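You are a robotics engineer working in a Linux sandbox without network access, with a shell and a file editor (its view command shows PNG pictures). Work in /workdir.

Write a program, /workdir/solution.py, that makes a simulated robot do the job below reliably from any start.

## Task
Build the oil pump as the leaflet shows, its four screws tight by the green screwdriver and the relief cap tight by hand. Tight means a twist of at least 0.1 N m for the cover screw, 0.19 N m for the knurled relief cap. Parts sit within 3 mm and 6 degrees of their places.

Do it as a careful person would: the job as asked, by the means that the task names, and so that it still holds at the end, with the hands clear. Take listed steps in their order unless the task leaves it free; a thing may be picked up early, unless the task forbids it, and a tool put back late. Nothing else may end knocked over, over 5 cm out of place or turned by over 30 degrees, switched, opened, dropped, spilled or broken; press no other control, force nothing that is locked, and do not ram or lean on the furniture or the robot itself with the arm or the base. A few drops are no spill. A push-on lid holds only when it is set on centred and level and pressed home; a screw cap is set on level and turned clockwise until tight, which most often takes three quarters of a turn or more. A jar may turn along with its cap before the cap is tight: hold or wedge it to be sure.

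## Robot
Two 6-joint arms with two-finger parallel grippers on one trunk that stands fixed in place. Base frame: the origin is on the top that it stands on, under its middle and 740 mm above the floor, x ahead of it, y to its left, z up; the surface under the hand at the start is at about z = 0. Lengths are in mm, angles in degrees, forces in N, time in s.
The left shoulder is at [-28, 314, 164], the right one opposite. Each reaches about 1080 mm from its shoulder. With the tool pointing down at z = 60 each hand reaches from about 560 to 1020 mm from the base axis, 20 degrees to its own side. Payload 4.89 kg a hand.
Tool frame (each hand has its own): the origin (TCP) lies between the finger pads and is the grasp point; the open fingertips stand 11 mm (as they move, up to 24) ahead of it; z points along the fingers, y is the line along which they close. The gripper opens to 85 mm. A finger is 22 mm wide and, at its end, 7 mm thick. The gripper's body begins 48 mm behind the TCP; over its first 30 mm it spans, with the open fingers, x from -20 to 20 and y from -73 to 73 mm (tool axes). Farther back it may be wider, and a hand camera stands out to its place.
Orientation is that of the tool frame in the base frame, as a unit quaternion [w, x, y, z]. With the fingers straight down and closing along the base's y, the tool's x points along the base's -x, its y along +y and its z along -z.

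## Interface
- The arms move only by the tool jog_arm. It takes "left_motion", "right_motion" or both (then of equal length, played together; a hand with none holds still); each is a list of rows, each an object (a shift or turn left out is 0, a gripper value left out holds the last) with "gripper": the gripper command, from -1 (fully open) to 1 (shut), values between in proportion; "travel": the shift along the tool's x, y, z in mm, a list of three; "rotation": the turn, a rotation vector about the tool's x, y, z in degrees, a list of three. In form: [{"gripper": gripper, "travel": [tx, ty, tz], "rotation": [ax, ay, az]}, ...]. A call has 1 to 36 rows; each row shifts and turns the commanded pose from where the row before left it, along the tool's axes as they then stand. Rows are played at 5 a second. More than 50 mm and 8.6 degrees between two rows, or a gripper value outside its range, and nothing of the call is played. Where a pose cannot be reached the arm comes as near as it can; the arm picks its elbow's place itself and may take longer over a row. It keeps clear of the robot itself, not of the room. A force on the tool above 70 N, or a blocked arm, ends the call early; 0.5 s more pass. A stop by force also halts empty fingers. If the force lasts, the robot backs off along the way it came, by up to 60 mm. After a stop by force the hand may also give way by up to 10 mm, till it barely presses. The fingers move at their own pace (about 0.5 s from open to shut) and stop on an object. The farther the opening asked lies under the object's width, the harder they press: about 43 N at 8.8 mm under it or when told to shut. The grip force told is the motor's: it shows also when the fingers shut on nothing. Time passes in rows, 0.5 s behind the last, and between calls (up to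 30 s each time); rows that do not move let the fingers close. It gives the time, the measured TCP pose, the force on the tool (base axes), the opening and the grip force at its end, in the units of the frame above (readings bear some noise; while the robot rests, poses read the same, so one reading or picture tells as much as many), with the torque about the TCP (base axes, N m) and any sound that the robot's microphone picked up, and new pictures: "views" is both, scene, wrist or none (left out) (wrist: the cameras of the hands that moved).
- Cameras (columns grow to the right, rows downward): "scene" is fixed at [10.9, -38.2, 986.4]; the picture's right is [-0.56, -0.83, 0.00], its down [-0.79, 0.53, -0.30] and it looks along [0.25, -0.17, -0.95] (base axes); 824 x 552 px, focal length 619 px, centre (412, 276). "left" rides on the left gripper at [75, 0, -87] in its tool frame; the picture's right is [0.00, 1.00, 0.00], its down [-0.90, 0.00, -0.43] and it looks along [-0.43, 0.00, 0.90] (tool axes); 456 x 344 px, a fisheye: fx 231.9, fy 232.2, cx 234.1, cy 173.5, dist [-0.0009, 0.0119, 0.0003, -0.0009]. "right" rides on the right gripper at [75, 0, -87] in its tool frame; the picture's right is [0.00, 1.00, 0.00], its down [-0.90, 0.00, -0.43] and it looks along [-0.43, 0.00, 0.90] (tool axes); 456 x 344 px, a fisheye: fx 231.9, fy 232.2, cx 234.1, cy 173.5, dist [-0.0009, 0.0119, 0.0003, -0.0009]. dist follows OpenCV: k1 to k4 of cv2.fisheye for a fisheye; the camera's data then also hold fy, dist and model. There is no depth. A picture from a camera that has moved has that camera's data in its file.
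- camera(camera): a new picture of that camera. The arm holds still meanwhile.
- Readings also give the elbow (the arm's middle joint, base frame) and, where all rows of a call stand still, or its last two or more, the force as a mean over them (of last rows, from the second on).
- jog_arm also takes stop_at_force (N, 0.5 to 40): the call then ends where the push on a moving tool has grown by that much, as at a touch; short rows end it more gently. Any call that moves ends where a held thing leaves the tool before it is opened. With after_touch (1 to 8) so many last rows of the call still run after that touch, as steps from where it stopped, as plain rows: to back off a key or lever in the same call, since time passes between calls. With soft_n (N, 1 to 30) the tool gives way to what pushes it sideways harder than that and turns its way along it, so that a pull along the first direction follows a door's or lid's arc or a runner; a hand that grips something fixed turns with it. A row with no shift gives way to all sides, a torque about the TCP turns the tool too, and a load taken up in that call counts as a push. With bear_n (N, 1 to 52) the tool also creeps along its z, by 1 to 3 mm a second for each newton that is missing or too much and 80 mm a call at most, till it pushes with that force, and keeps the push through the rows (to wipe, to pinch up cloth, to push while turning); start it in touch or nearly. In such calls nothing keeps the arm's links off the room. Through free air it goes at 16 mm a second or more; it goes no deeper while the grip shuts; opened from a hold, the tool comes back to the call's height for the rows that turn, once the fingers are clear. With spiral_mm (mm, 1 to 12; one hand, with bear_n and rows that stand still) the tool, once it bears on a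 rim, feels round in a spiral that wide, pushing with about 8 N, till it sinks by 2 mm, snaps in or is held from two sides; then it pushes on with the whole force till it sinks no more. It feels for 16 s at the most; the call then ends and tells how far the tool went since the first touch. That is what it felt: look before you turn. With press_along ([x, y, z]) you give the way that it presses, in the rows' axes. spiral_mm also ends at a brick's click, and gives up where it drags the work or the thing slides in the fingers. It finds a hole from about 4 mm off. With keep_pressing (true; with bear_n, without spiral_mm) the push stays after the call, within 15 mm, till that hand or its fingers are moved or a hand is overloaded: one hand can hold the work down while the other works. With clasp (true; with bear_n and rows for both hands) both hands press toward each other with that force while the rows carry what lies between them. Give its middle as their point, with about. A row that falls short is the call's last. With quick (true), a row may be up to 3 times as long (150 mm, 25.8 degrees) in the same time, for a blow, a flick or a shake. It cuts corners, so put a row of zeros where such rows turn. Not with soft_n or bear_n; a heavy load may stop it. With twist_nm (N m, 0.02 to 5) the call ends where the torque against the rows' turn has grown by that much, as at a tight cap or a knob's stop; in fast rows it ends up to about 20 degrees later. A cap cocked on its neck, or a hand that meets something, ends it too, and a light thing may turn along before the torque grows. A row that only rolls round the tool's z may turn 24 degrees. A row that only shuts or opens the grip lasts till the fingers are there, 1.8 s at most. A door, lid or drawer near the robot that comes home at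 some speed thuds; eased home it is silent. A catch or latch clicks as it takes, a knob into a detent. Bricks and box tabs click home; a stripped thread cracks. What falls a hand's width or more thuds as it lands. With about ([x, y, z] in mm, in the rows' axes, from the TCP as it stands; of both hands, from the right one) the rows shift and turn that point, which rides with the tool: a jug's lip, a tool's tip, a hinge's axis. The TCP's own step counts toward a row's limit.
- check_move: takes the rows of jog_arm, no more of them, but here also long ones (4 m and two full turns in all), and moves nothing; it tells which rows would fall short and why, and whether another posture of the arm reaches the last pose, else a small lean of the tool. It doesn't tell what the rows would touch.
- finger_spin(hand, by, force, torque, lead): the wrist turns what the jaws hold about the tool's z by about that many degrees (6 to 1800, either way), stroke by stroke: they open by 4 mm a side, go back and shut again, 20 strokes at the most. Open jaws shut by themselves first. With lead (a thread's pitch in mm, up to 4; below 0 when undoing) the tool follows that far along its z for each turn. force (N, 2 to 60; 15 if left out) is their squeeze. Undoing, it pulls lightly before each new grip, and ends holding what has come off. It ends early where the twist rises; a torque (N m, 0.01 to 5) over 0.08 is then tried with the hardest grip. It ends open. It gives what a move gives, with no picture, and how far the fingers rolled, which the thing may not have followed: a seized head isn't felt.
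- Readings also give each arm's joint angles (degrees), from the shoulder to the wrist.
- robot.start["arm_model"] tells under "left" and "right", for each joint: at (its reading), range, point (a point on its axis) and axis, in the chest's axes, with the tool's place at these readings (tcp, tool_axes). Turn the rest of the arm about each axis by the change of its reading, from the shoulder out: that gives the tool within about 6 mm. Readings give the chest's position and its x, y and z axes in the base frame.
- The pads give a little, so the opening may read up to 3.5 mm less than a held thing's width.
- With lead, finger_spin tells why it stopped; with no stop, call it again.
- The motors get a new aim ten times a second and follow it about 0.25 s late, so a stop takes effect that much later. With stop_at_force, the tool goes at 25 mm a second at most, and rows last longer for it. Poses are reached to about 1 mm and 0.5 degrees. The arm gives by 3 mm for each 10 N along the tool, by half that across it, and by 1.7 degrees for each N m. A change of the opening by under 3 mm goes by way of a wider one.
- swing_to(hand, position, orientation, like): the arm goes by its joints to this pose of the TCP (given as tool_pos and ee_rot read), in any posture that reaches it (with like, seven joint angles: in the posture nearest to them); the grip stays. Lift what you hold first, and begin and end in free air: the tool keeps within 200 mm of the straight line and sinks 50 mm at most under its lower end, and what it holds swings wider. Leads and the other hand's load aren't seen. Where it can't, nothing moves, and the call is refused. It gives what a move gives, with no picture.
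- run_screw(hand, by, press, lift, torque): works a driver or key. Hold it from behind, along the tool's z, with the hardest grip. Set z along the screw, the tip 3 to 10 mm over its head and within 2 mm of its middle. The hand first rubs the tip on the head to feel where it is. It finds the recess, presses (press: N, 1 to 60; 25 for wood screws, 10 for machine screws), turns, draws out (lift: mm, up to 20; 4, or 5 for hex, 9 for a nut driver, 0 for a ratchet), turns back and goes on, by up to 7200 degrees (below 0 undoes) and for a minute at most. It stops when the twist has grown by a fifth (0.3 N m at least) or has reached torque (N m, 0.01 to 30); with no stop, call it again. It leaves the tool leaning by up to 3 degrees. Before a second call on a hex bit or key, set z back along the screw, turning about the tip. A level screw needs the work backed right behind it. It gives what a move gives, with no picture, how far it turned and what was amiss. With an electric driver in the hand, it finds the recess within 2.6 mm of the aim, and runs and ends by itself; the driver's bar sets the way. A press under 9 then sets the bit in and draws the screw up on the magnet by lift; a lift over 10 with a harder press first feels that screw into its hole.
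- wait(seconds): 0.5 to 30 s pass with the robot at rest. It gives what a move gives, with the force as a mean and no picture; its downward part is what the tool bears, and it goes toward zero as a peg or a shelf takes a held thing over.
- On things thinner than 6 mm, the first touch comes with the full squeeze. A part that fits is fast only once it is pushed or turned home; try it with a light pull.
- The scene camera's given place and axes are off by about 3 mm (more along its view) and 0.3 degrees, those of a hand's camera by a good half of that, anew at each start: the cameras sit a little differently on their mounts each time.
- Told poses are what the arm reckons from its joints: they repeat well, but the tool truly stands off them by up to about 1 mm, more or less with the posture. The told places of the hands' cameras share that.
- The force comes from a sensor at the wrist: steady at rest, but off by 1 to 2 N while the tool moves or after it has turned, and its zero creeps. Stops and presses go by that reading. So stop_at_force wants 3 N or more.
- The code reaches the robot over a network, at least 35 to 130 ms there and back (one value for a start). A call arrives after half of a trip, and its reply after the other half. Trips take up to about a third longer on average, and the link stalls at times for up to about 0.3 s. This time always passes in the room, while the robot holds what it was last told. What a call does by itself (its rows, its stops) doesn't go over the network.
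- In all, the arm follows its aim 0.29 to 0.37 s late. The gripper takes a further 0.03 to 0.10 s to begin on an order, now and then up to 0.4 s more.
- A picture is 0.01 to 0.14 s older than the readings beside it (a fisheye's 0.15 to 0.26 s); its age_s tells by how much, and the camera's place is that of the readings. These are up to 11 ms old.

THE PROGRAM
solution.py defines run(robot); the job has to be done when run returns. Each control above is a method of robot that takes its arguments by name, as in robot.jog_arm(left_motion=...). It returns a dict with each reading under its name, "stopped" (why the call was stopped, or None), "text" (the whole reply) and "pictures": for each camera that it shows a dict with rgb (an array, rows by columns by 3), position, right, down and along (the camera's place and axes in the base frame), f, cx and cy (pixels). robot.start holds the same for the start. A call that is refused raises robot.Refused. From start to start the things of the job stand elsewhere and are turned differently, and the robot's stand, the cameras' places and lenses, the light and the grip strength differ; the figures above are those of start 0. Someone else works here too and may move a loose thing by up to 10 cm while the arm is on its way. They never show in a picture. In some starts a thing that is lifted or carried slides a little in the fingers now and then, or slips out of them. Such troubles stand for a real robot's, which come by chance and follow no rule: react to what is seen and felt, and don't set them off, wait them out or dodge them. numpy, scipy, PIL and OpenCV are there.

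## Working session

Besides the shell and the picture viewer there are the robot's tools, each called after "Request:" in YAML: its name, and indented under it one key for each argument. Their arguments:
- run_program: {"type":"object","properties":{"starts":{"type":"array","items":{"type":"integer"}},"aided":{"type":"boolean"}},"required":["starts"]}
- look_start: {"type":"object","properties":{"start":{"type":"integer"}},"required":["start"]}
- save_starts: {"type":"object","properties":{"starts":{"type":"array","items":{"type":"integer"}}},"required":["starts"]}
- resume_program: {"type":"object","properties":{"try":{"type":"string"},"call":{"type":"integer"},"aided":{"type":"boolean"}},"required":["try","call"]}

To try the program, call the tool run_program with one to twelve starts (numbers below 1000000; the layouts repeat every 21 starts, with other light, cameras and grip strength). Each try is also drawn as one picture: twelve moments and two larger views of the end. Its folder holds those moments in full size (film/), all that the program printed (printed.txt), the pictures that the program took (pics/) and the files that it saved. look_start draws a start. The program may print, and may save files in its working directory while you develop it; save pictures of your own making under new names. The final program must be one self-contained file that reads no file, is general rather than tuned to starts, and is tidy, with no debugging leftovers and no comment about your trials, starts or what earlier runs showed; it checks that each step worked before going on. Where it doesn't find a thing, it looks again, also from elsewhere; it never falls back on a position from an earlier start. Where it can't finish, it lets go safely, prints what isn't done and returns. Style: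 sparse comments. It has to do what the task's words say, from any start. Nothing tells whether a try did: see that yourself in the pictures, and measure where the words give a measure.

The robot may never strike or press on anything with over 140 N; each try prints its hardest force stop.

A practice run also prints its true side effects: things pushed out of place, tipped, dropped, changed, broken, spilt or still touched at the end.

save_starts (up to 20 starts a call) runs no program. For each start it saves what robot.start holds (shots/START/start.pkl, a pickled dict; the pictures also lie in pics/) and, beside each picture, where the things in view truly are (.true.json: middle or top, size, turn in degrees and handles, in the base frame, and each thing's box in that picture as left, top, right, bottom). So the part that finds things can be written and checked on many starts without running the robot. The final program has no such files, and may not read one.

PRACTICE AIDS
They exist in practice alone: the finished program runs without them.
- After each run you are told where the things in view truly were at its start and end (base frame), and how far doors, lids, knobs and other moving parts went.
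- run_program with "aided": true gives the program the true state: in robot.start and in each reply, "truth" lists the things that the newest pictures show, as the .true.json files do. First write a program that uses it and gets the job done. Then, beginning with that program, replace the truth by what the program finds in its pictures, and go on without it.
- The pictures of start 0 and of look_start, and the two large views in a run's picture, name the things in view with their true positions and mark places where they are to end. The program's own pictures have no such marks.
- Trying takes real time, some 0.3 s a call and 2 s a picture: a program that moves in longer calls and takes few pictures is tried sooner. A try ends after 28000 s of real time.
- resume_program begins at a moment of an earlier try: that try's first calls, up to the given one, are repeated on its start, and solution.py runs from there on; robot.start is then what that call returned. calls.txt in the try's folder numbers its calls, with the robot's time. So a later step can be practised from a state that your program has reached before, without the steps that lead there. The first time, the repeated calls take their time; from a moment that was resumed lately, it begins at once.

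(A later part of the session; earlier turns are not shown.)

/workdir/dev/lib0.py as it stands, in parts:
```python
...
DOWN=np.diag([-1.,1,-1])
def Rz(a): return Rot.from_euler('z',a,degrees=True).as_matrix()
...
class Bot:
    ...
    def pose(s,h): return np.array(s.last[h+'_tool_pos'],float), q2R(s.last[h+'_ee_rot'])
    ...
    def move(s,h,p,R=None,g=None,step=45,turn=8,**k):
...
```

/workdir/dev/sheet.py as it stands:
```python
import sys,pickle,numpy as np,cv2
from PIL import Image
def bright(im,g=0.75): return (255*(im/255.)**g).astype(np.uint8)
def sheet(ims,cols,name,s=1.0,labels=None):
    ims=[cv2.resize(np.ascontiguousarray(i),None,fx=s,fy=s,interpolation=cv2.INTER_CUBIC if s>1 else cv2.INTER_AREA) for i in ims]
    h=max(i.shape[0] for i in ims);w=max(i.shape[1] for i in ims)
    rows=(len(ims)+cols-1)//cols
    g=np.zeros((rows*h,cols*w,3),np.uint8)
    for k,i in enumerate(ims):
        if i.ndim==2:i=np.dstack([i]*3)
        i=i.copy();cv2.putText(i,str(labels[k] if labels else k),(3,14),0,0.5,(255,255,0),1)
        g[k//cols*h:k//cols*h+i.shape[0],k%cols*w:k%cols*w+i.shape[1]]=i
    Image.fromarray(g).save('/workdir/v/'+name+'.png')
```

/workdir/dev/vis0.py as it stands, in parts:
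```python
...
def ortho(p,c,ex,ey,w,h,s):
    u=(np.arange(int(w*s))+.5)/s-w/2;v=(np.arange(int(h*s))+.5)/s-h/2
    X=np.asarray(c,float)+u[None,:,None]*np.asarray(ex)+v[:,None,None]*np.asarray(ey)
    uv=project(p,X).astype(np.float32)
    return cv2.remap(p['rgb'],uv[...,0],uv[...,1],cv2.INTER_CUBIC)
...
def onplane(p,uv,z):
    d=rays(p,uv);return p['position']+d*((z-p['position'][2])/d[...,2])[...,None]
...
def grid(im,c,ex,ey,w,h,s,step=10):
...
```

View /workdir/v/a.png

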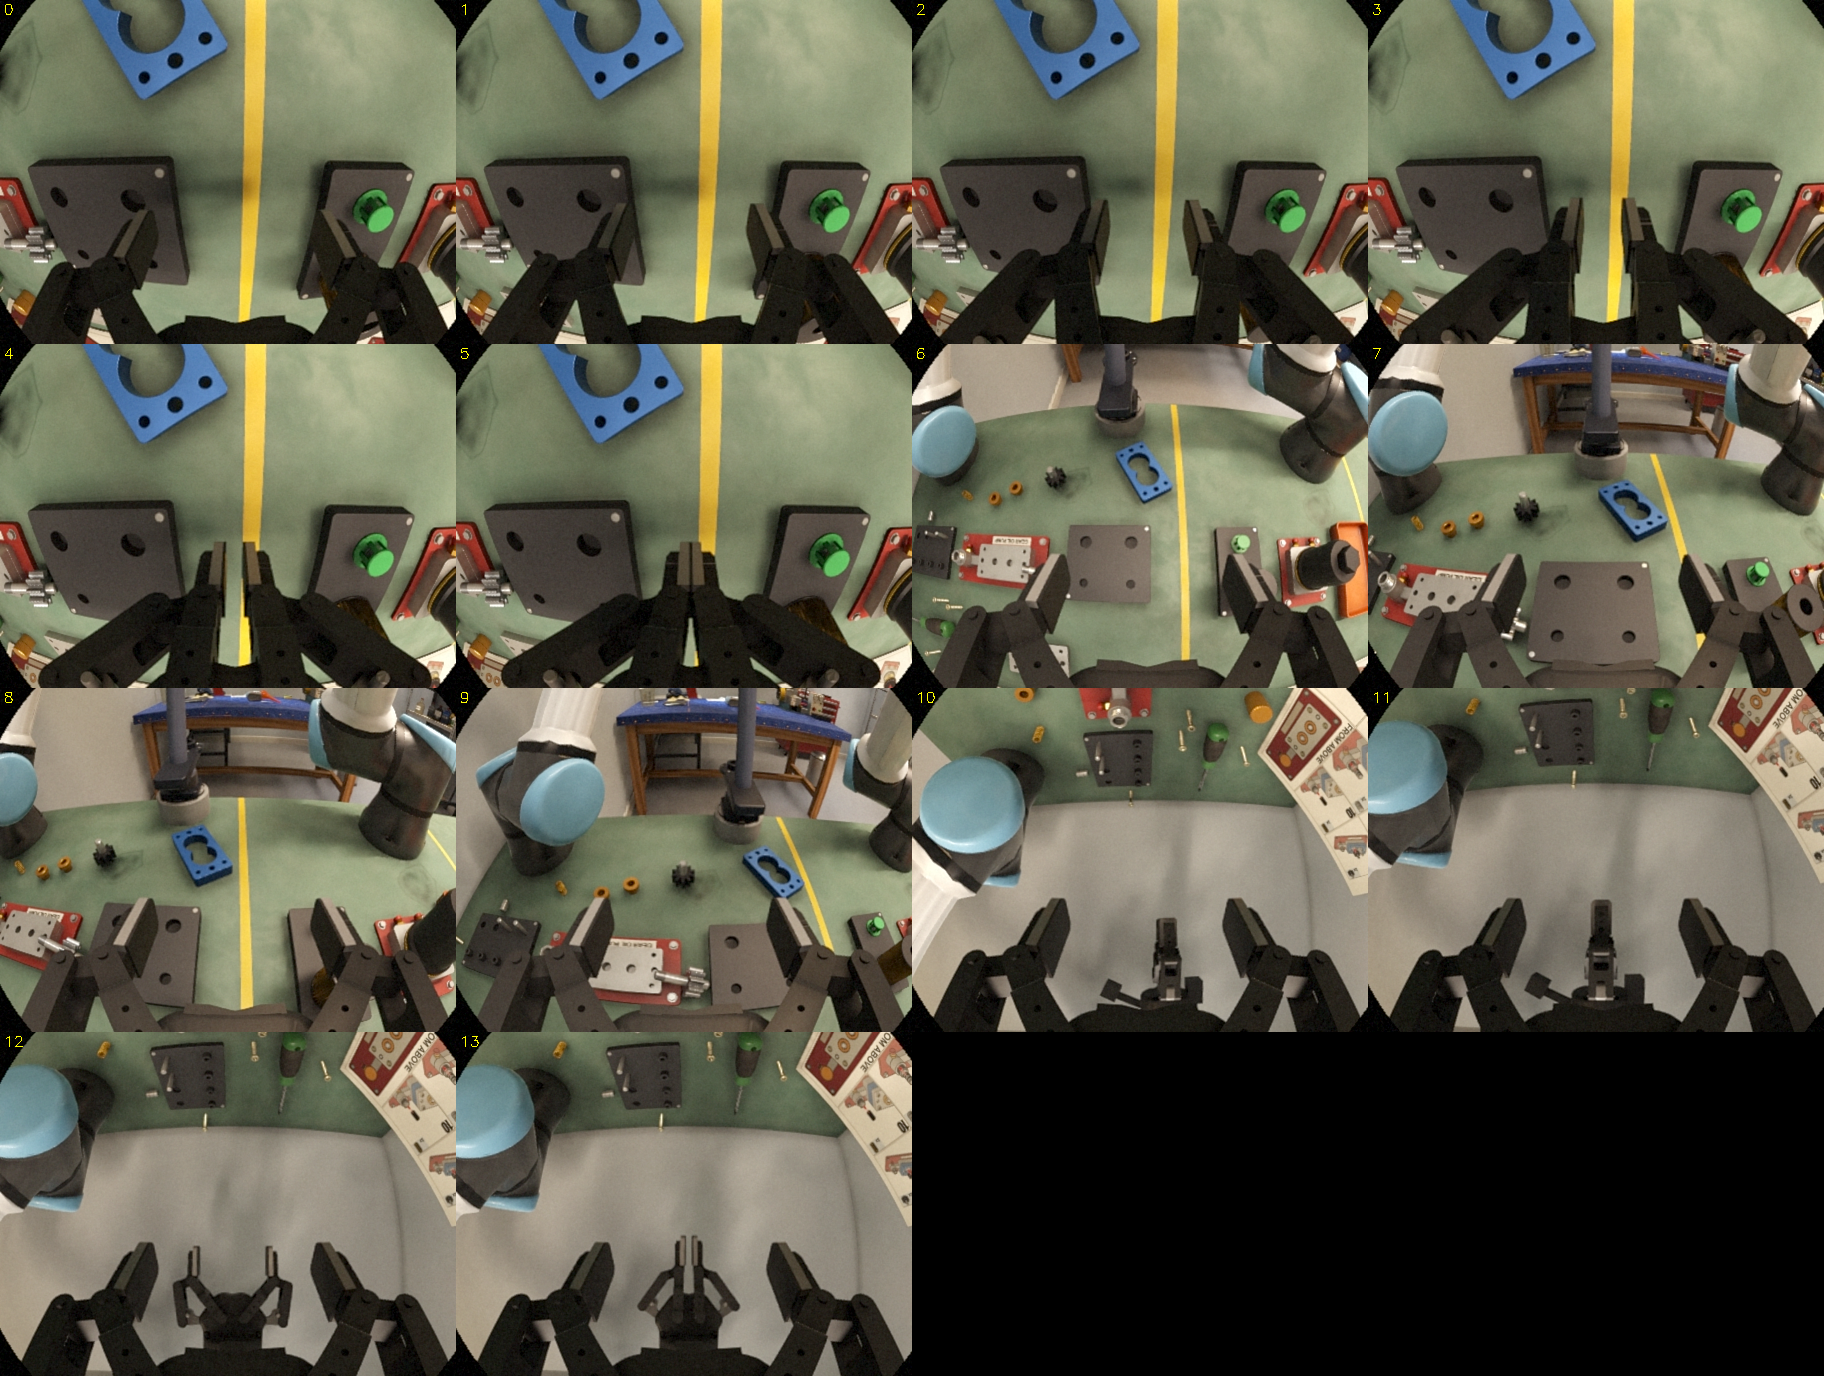

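```bash
cd /workdir; python3 - <<'E'
import sys;sys.path.insert(0,'dev')
from sheet import *;from vis0 import *
P=[p for p,o in pickle.load(open('runs/005_start0/pics.pkl','rb'))]
def o(k,x,y): return P[k],np.array([x-456*(k%4),y-344*(k//4)],float)
for k,x,y in [(12,150,1127),(12,300,1131),(12,385,1137),(10,1100,801),(10,1290,808),(6,1050,408),(6,1200,405)]:
    print(k,onplane(*o(k,x,y),0).round(0))
ims=[]
ex,ey=np.array([1.,0,0]),np.array([0,0,-1.])
for k,c in ((11,[360,-510,0]),):
    pass
c=[420,-460,0]
# side views of the right gripper on its own mid plane
for k,c,e in ((11,[360,-430,330],[1.,0,0]),(10,[360,-430,330],[1.,0,0]),(12,[360,-430,330],[1.,0,0]),(13,[360,-430,330],[1.,0,0])):
    ims.append(grid(bright(ortho(P[k],c,e,ey,220,160,4),0.5),np.array(c),np.array(e),ey,220,160,4,20))
sheet(ims,2,'a')
ims=[]
for k in (7,8,9):
    ims.append(grid(bright(ortho(P[k],[0,0,100],[0,1.,0],ey,240,240,2.5),0.6),np.array([0,0,100]),np.array([0,1.,0]),ey,240,240,2.5,20))
for k in (7,8,9):
    ims.append(grid(bright(ortho(P[k],[70,0,100],[0,1.,0],ey,240,240,2.5),0.6),np.array([0,0,100]),np.array([0,1.,0]),ey,240,240,2.5,20))
sheet(ims,3,'b')
E
```

```text
12 [ 169. -561.    0.]
12 [ 516. -578.    0.]
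12 [ 751. -562.    0.]
10 [ 220. -571.    0.]
10 [ 729. -576.    0.]
6 [ -66. -178.    0.]
6 [-62. 174.  -0.]
```

View /workdir/v/a.png

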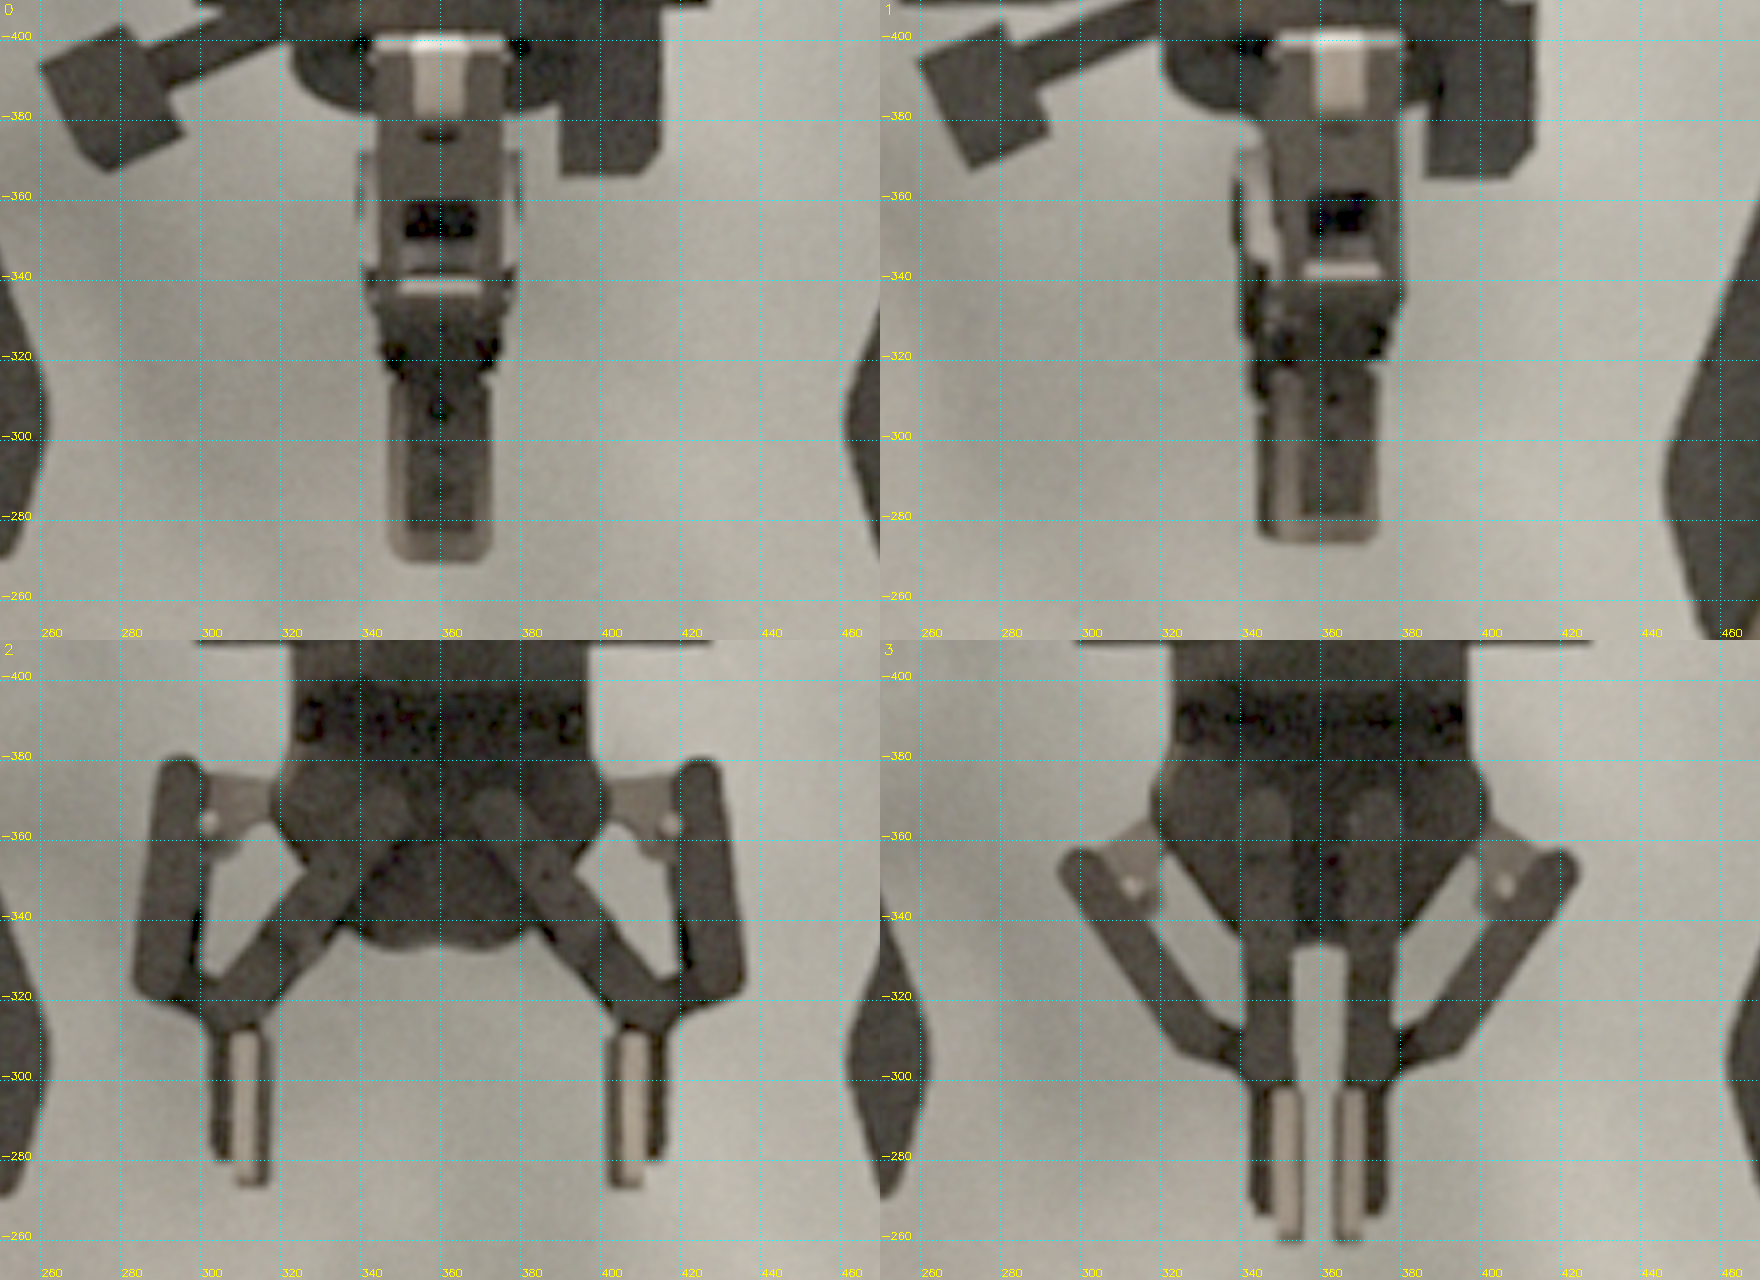

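View /workdir/v/b.png

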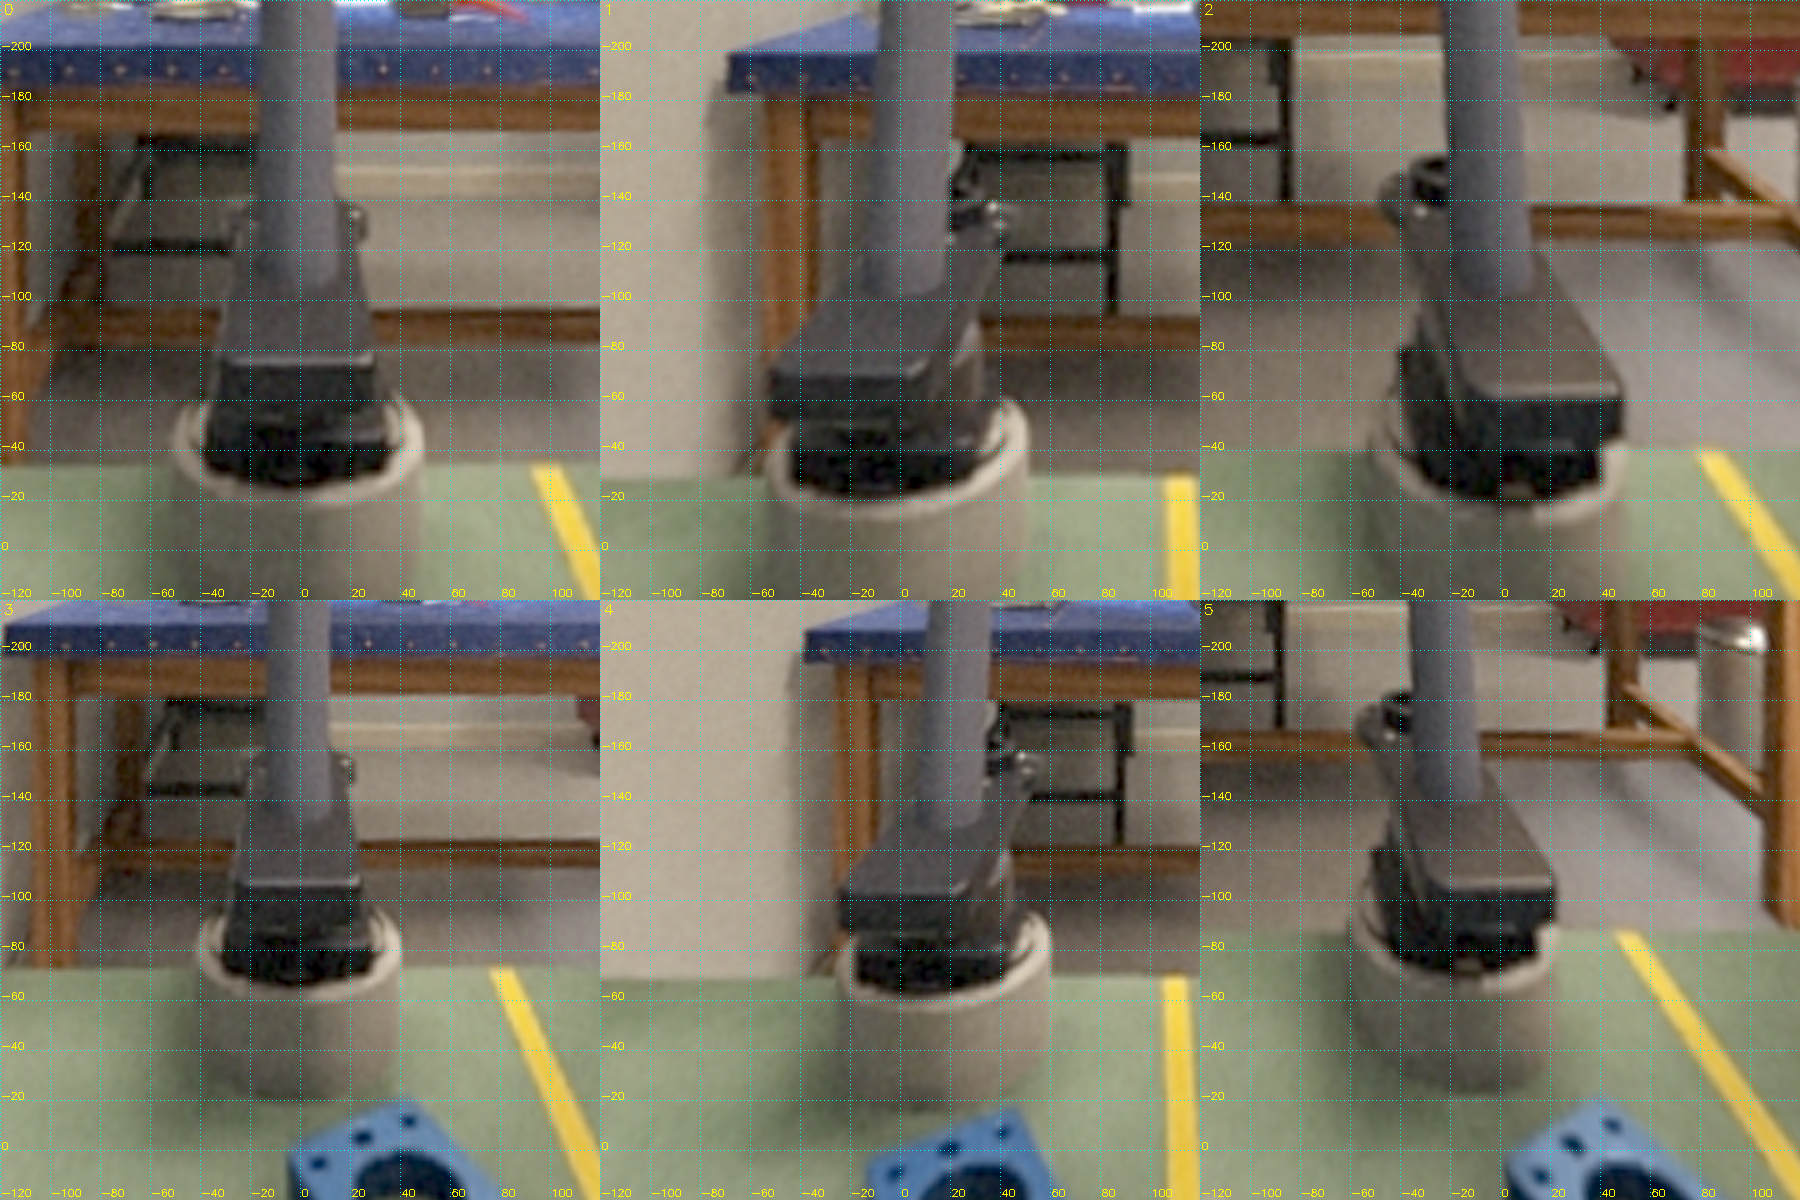

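```bash
cd /workdir; cat > dev/k0.py <<'E'
MIRROR={'right':np.array([1.,1,1]),'left':np.array([1.,-1,1])}
FOOT=np.array([60.,-420,163.9]); Z=np.array([0,0,1.])
LO=np.array([-170,-95,2,-66,-170,-175.]);HI=np.array([170,112,164,273,170,175.])
def chain(hand,q):
    q=np.radians(np.atleast_2d(q));c=lambda a:np.cos(a)[:,None];s=lambda a:np.sin(a)[:,None]
    f=np.hstack([c(q[:,0]),s(q[:,0]),0*c(q[:,0])]);l=np.cross(Z,f)
    u=s(q[:,1])*f+c(q[:,1])*Z;e=q[:,1]+q[:,2];v=s(e)*f+c(e)*Z
    ph=e-q[:,3];a=c(ph)*f-s(ph)*Z
    z=s(q[:,4])*np.cross(l,a)+c(q[:,4])*l
    x=-a*c(q[:,5])-np.cross(z,a)*s(q[:,5])
    E=FOOT+425*u;W1=E+392*v;W=W1+134*l+100*a
    m=MIRROR[hand]
    d=dict(f=f*m,l=l*m,u=u*m,v=v*m,a=a*m,S=FOOT*m+0*f,E=E*m,W1=W1*m,W=W*m,p=(W+242*z)*m)
    d['R']=np.stack([x*m,np.cross(z*m,x*m),z*m],-1)
    return d
def ik(hand,p,R,flip=1):
    m=MIRROR[hand];p=np.atleast_2d(p)*m;R=R.reshape(-1,3,3);z=R[:,:,2]*m;x=R[:,:,0]*m
    W=p-242*z-FOOT;r=np.hypot(W[:,0],W[:,1])
    with np.errstate(invalid='ignore'):
        h=np.arctan2(W[:,1],W[:,0])-np.arcsin(134/r)
        f=np.stack([np.cos(h),np.sin(h),0*h],-1);l=np.cross(Z,f)
        a=flip*np.cross(z,l);a/=np.linalg.norm(a,axis=1,keepdims=True)
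        dot=lambda A,B:(A*B).sum(-1)
        q5=flip*np.arccos(dot(z,l));ph=np.arctan2(-a[:,2],dot(a,f))
        W1=W-100*a;u=dot(W1,f);v=W1[:,2]
        q3=np.arccos((u*u+v*v-425**2-392**2)/(2*425*392))
        q1=np.arctan2(u,v)-np.arctan2(392*np.sin(q3),425+392*np.cos(q3))
        q6=np.arctan2(-dot(x,np.cross(z,a)),-dot(x,a))
    q=np.degrees(np.stack([h,q1,q3,q1+q3-ph,q5,q6],-1))
    mid=(LO+HI)/2
    return (q-mid+180)%360-180+mid
def q6(o,h): return np.delete(np.array(o[h+'_joint angles'],float),2)
E
cat > /tmp/body.py <<'E'
def run(robot):
    b=Bot(robot);rng=np.random.default_rng(0);res=[]
    for h in ('left','right'):
        p,R=b.pose(h);print(ik(h,p,R),q6(b.last,h),chain(h,q6(b.last,h))['p'],p)
    def chk(h,p,R):
        p0,R0=b.pose(h)
        rv=Rot.from_matrix(R0.T@R).as_rotvec(degrees=True)
        o=robot.check_move(**{h+'_motion':[{'rotation':list(map(float,rv))},{'travel':list(map(float,R.T@(np.array(p)-p0)))}]})
        res.append(dict(h=h,p0=p0,R0=R0,p=np.array(p),R=R,text=o['text'],q={k:q6(b.last,k) for k in ('left','right')},gap={k:b.last[k+'_finger_gap'] for k in ('left','right')}))
    b.move('left',[400,250,300],DOWN)
    b.move('right',[300,-620,300],DOWN)
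    b.move('right',[380,-450,260],DOWN)
    for g in (-1,0.4):
      for z0 in (260,130):
        b.move('right',[390,-430,z0],DOWN,g=g)
        for i in range(45):
            R=Rz(rng.uniform(-170,170))@DOWN
            if i%2: R=Rot.from_rotvec(np.r_[rng.normal(0,12,2),0],degrees=True).as_matrix()@R
            chk('right',[120+rng.uniform(-20,20),-420+rng.uniform(-40,40),rng.uniform(0,260)],R)
    for P in ([390,-430,260],[300,-700,260]):
      b.move('right',P,DOWN,g=0.4)
      b.move('left',[300,-50,130+0],DOWN,g=0.4) if P[1]<-600 else b.move('left',[330,-50,200],DOWN,g=0.4)
      for i in range(50):
        R=Rz(rng.uniform(-150,90))@DOWN
        if i%2: R=Rot.from_rotvec(np.r_[rng.normal(0,12,2),0],degrees=True).as_matrix()@R
        chk('left',[rng.uniform(80,380),-430,rng.uniform(0,260)],R)
    for i in range(40):
        R=Rz(rng.uniform(-150,90))@DOWN
        chk('left',[rng.uniform(0,40),rng.uniform(-40,40),rng.uniform(0,200)],R)
    pickle.dump(res,open('chk.pkl','wb'))
E
cat dev/lib0.py dev/k0.py /tmp/body.py > solution.py
```

```text
(no output)
```

Request:
run_program:
  starts: [2]
  aided: true

```text
start 2: the program ran to its end; ended at 32 s after 331 calls; force stops 0; side effects: none; picture: runs/006_start2/film.png
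truly, at the start (base frame, mm): dowel pin middle [260.0, -660.0, 25.0], turned -90.0 degrees; dowel pin middle [260.0, -698.0, 25.0], turned -90.0 degrees; gear housing middle [431.0, -281.0, 9.0], turned 144.0 degrees; long-shafted drive gear middle [137.0, -246.0, 34.0], turned -102.0 degrees; black idler gear middle [427.0, -543.0, 26.0], turned 88.0 degrees; pump cover middle [445.0, -426.0, 6.0], turned 117.0 degrees; bronze bush middle [356.0, -170.0, 10.0], turned 84.0 degrees; bronze bush middle [198.0, -326.0, 10.0], turned -113.0 degrees; relief piston middle [209.0, -552.0, 11.0], turned -73.0 degrees; relief spring middle [247.0, -804.0, 13.0], turned -24.0 degrees; cover screw middle [125.0, -539.0, 20.0], turned -69.0 degrees; cover screw middle [320.0, -698.0, 24.0], turned -90.0 degrees; cover screw middle [320.0, -736.0, 24.0], turned -90.0 degrees; cover screw middle [192.0, -766.0, 20.0], turned -59.0 degrees; knurled relief cap middle [357.0, -484.0, 19.0], turned 115.0 degrees; filter bowl middle [315.0, 38.0, 78.0], turned -90.0 degrees
truly, at the end (base frame, mm): dowel pin middle [260.0, -660.0, 25.0], turned -90.0 degrees; dowel pin middle [260.0, -698.0, 25.0], turned -90.0 degrees; gear housing middle [431.0, -281.0, 9.0], turned 144.0 degrees; long-shafted drive gear middle [137.0, -246.0, 34.0], turned -102.0 degrees; black idler gear middle [427.0, -543.0, 26.0], turned 88.0 degrees; pump cover middle [445.0, -426.0, 6.0], turned 117.0 degrees; bronze bush middle [356.0, -170.0, 10.0], turned 84.0 degrees; bronze bush middle [198.0, -326.0, 10.0], turned -113.0 degrees; relief piston middle [209.0, -552.0, 11.0], turned -73.0 degrees; relief spring middle [247.0, -804.0, 13.0], turned -24.0 degrees; cover screw middle [125.0, -539.0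, 20.0], turned -69.0 degrees; cover screw middle [320.0, -698.0, 24.0], turned -90.0 degrees; cover screw middle [320.0, -736.0, 24.0], turned -90.0 degrees; cover screw middle [192.0, -766.0, 20.0], turned -59.0 degrees; knurled relief cap middle [357.0, -484.0, 19.0], turned 115.0 degrees; filter bowl middle [315.0, 38.0, 78.0], turned -90.0 degrees
[[37.83841892  3.75131412 85.73229242 89.41322141 90.09042754 37.95306599]] [37.8  3.7 85.8 89.5 90.1 37.9] [[388.54477405  -3.8978868  349.43530827]] [388.3  -4.2 349.4]
[[-88.3809355  -13.87188457 114.30711038 100.31777721  90.11166031
  -88.72459471]] [-88.5 -13.9 114.4 100.4  90.1 -88.7] [[ 203.55544184 -799.28861394  262.84438301]] [ 204.3 -799.2  263.3]
move left [400 250 300] err [ 0.2 -0.2 -0.3] [-0.23  0.    0.11] None [5.8, -18.6, 0.0, 112.3, 93.7, 89.8, 5.9] 1.9 [0.5, -0.6, -0.2]
move right [ 300 -620  300] err [ 0.2  0.  -0.2] [-0.34  0.11 -0.34] None [-65.0, -29.6, 0.0, 118.5, 89.1, 90.2, -64.7] 3.5 [0.2, -0.5, 0.4]
move right [ 380 -450  260] err [-1.2  0.9  0.6] [0.23 0.   0.11] None [-30.1, -28.0, 0.0, 123.3, 95.2, 89.8, -30.3] 5.2 [-1.1, -0.1, -0.1]
move right [ 390 -430  260] err [ 0.3 -0.8  0. ] [ 0.23 -0.11  0.11] None [-26.0, -26.3, 0.0, 122.6, 96.3, 89.7, -26.1] 6.0 [0.2, 0.1, -0.2]
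move right [ 390 -430  130] err [-0.8  0.   0.4] [0.34 0.   0.23] None [-25.9, -19.3, 0.0, 138.7, 119.2, 89.8, -26.1] 9.4 [-0.3, 0.3, 0.2]
move right [ 390 -430  260] err [0.7 1.8 0.2] [-0.46 -0.11 -0.34] None [-25.1, -26.2, 0.0, 122.6, 96.6, 90.3, -24.7] 12.9 [-0.8, -0.2, 0.1]
move right [ 390 -430  130] err [-0.3 -0.1 -0.2] [-0.23  0.46  0.11] None [-25.5, -18.9, 0.0, 138.5, 119.4, 90.3, -25.6] 16.3 [0.2, -0.1, 0.3]
move right [ 390 -430  260] err [-0.6 -0.9 -0.2] [ 0.   -0.46  0.11] None [-26.0, -26.7, 0.0, 122.9, 96.7, 89.8, -26.2] 19.7 [-0.4, 0.1, -0.3]
move left [330 -50 200] err [-1.  -0.6  0.9] [ 0.23 -0.11  0.11] None [46.0, 8.2, 0.0, 103.0, 111.0, 90.3, 46.1] 22.0 [0.6, 1.0, -0.2]
move right [ 300 -700  260] err [-1.  -0.3 -0.9] [0.57 0.11 0.11] None [-70.9, -19.5, 0.0, 118.7, 98.6, 89.9, -71.0] 26.5 [0.2, 0.0, 0.1]
move left [300 -50 130] err [-0.1  0.7 -0.4] [ 0.11 -0.11 -0.34] None [48.3, 10.7, 0.0, 111.7, 122.3, 90.1, 47.9] 27.6 [0.5, 0.3, 0.4]
```

```bash
cd /workdir; d=$(ls -d runs/*|tail -1); python3 - <<E
import pickle,re,collections
r=pickle.load(open('$d/chk.pkl','rb'))
c=collections.Counter(re.sub(r'-?[\d.]+','N',x['text']) for x in r)
for k,v in c.most_common():print(v,k)
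E
```

```text
155 right hand would fall short: row N (row N: the arm would meet the robot's body; short by N mm and N degrees; no clear posture reaches the last pose from here)
57 left hand would fall short: row N (row N: the arm would meet the other arm; short by N mm and N degrees; no clear posture reaches the last pose from here)
29 left hand would fall short: row N (row N: the arm would meet the other arm; short by N mm and N degrees; no clear posture reaches the last pose from here; it does with the tool turned by [N, N, N] degrees about the base axes)
28 left hand would fall short: row N (row N: the arm would meet the robot's body; short by N mm and N degrees; no clear posture reaches the last pose from here)
11 right hand would fall short: row N (row N: joint N at its end (N is at the shoulder); short by N mm and N degrees; no clear posture reaches the last pose from here)
11 every row is in reach
9 right hand would fall short: row N, N (row N: joint N at its end (N is at the shoulder); short by N mm and N degrees; no clear posture reaches the last pose from here)
7 left hand would fall short: row N (row N: the arm would meet the robot's body; short by N mm and N degrees; no clear posture reaches the last pose from here; it does with the tool turned by [N, N, N] degrees about the base axes)
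5 left hand would fall short: row N (row N: the arm would meet the other arm; short by N mm and N degrees; another posture of the arm reaches the last pose)
3 left hand would fall short: row N (row N: joint N at its end (N is at the shoulder); short by N mm and N degrees; no clear posture reaches the last pose from here; it does with the tool turned by [N, N, N] degrees about the base axes)
2 right hand would fall short: row N (row N: the arm would meet the robot's body; short by N mm and N degrees; no clear posture reaches the last pose from here; it does with the tool turned by [N, N, N] degrees about the base axes)
2 right hand would fall short: row N, N (row N: joint N at its end (N is at the shoulder); short by N mm and N degrees; no clear posture reaches the last pose from here; it does with the tool turned by [N, N, N] degrees about the base axes)
1 right hand would fall short: row N (row N: the arm can't take that pose from this posture; short by N mm and N degrees; no clear posture reaches the last pose from here)
```

```bash
cd /workdir; cat > dev/fitself.py <<'E'
import re,collections
exec(open('dev/lib0.py').read());exec(open('dev/k0.py').read())
r=pickle.load(open('runs/006_start2/chk.pkl','rb'))
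def caps(d):
    S,l,u,v,a,E,W1,W=[d[k][0] for k in('S','l','u','v','a','E','W1','W')];z=d['R'][0][:,2]
    return dict(base=(S-Z*164,S-Z*100,75),sh=(S-Z*100,S+Z*20,60),sh2=(S+38*l,S+158*l,60),up=(S+138*l,S+138*l+400*u,50),el=(E+27*l,E+147*l,55),
      fo=(E+7*l+10*v,E+7*l+390*v,38),w1=(W1-13*l,W1+127*l,40),w2=(W-110*a,W+10*a,40),w2b=(W-20*z,W+60*z,40))
def tip(g): return 11+np.sqrt(57.15**2-(g/2-5.4)**2)-43.5
def grip(g):
    t=tip(g);P={}
    box=lambda xs,ys,zs:np.array([[x,y,z,0] for x in xs for y in ys for z in zs],float)
    P['pad']=box((-11,11),(-g/2-7.5,g/2+7.5),(t,t-37))
    P['fol']=box((-14,14),(-g/2-32,g/2+32),(t-48,))
    k=60+g/85*8;P['kn']=box((-15,15),(-k-5,k+5),(-68-g/85*22,))
    P['body']=np.array([[0,0,z,40] for z in(-95,-120,-145,-170)],float)
    P['box']=box((-53,),(-20,20),(-80,-125))
    P['cam']=np.array([[x,y,z,0] for x,z in((66,-92),(85,-82),(102,-108),(82,-119)) for y in(-15,15)],float)
    return P
def sd(X,c):
    A,B,rad=c;t=np.clip((X[:,:3]-A)@(B-A)/np.dot(B-A,B-A),0,1)
    return (np.linalg.norm(X[:,:3]-A-t[:,None]*(B-A),axis=1)-rad-X[:,3]).min()
out=collections.defaultdict(list)
for x in r:
    m=re.search(r'row 2 \(row 2: the arm would meet (.*?); short by ([\d.]+) mm and ([\d.]+)',x['text'])
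    if not m: continue
    dv=x['p']-x['p0'];p=x['p']-dv/np.linalg.norm(dv)*float(m[2]);h=x['h'];o='left' if h=='right' else 'right'
    d=chain(h,ik(h,p,x['R']));C=caps(d);O=caps(chain(o,x['q'][o]))
    G={k:np.c_[v[:,:3]@x['R'].T+p,v[:,3]] for k,v in grip(x['gap'][h]).items()}
    seg=lambda c:np.c_[np.linspace(c[0],c[1],25),np.full(25,c[2])]
    T=dict(pole=(Z*0,Z*900,15),plate=(np.array([-50,0,97.]),np.array([50,0,97.]),26),disc=(Z*0,Z*1,55))
    L=[]
    for k,X in list(G.items())+[(k,seg(C[k])) for k in('w1','w2','w2b','fo','el','up')]:
        for n,c in list({'o'+a:b for a,b in O.items()}.items())+list(T.items())+([(n,C[n]) for n in('base','sh','sh2','up')] if k not in('fo','el','up') else [])+([('fo',C['fo'])] if k in G else []):
            L.append((sd(X,c),k,n))
    L.sort();out[(h,m[1],L[0][1],L[0][2])].append(round(L[0][0]))
for k in sorted(out):print(k,sorted(out[k]))
E
python3 dev/fitself.py
```

```text
('left', 'the other arm', 'box', 'oup') [3, 30]
('left', 'the other arm', 'cam', 'osh2') [2, 7, 14, 14, 14, 23, 24, 27, 27, 28, 28, 29]
('left', 'the other arm', 'cam', 'oup') [6, 8, 10, 13, 16, 18, 18, 19, 24, 27, 27, 29, 31, 32]
('left', 'the other arm', 'el', 'pole') [7, 19, 24, 54]
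('left', 'the other arm', 'fol', 'osh2') [5, 9, 9, 14, 16, 31]
('left', 'the other arm', 'kn', 'osh2') [-1, 1, 2, 6, 9, 11, 13, 14, 27, 31]
('left', 'the other arm', 'kn', 'oup') [11, 12, 29, 32]
('left', 'the other arm', 'pad', 'osh2') [7, 11, 11, 16, 17, 18]
('left', 'the other arm', 'w2', 'oup') [-3, -1, 1, 7, 7, 8, 9, 11, 12, 12, 15, 27]
('left', 'the other arm', 'w2', 'ow2') [6]
('left', 'the other arm', 'w2', 'ow2b') [2]
('left', 'the other arm', 'w2b', 'oup') [-2, 0, 4, 8, 27, 37]
('left', 'the other arm', 'w2b', 'ow2') [0, 3, 3, 4, 6, 6, 6, 7, 10, 14]
('left', 'the other arm', 'w2b', 'ow2b') [8, 12, 40]
('left', "the robot's body", 'body', 'plate') [-14, -3, -2]
('left', "the robot's body", 'body', 'pole') [-16]
('left', "the robot's body", 'cam', 'pole') [-10, -8, -6, -6, -2]
('left', "the robot's body", 'fol', 'plate') [-21, -13, -9]
('left', "the robot's body", 'fol', 'pole') [-5]
('left', "the robot's body", 'kn', 'plate') [-12, -11]
('left', "the robot's body", 'kn', 'pole') [-14]
('left', "the robot's body", 'pad', 'plate') [-23, -21, -20, -20, -20, -19, -19, -14, -11, -7, -2]
('left', "the robot's body", 'w2', 'pole') [-41, -35, -27, -26, -21, -20, -19, 2]
('right', "the robot's body", 'box', 'sh2') [13, 20, 24, 26, 27, 27, 28, 28, 29]
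('right', "the robot's body", 'cam', 'sh') [23]
('right', "the robot's body", 'cam', 'sh2') [6, 7, 9, 12, 14, 15, 19, 20, 21, 21, 22, 22, 23, 24, 25, 25, 25, 25, 27, 27, 27, 29, 29, 29, 30, 37]
('right', "the robot's body", 'el', 'pole') [-61, -60, -56, -56, -54, -54, -53, -51, -48, -46, -45, -43, -42, -39, -39, -38, -37, -35, -34, -33, -32, -31, -22, -21, -20, -19, -18, -16, -14, -9, -8, -8, -5, -5, -3, -3, -2, -1, -1, 0, 0, 1, 2, 2, 4, 6, 6, 7, 8, 11, 15, 15, 16, 16, 20, 20, 31]
('right', "the robot's body", 'fol', 'sh2') [8, 9, 10, 11, 12, 14, 17, 18, 18, 22, 23, 23, 23, 23, 23, 23, 24, 24, 24, 24, 25, 25, 26, 27, 27, 27, 27, 28, 28, 28, 29, 29, 29, 29, 31]
('right', "the robot's body", 'kn', 'sh2') [22, 25, 27, 29, 29, 29, 30, 32, 32]
('right', "the robot's body", 'pad', 'sh') [25]
('right', "the robot's body", 'pad', 'sh2') [9, 9, 14, 14, 15, 15, 16, 18, 19, 25, 26, 26, 27, 27, 28, 29, 31]
('right', "the robot's body", 'up', 'pole') [-56]
('right', "the robot's body", 'w1', 'sh') [39]
```

```bash
cd /workdir; cat > /tmp/o.py <<'E'
import sys;sys.path.insert(0,'dev')
from sheet import *;from vis0 import *
ims=[];lab=[]
for s in (2,4,5,8,12,14,16,18,6,19):
    d=pickle.load(open(f'shots/{s}/start.pkl','rb'))
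    for c in ('right','left'):
        ims.append(bright(d['pictures'][c]['rgb']));lab.append(f'{s}{c}')
sheet(ims,4,'a',0.9,lab)
E
python3 /tmp/o.py
```

```text
(no output)
```

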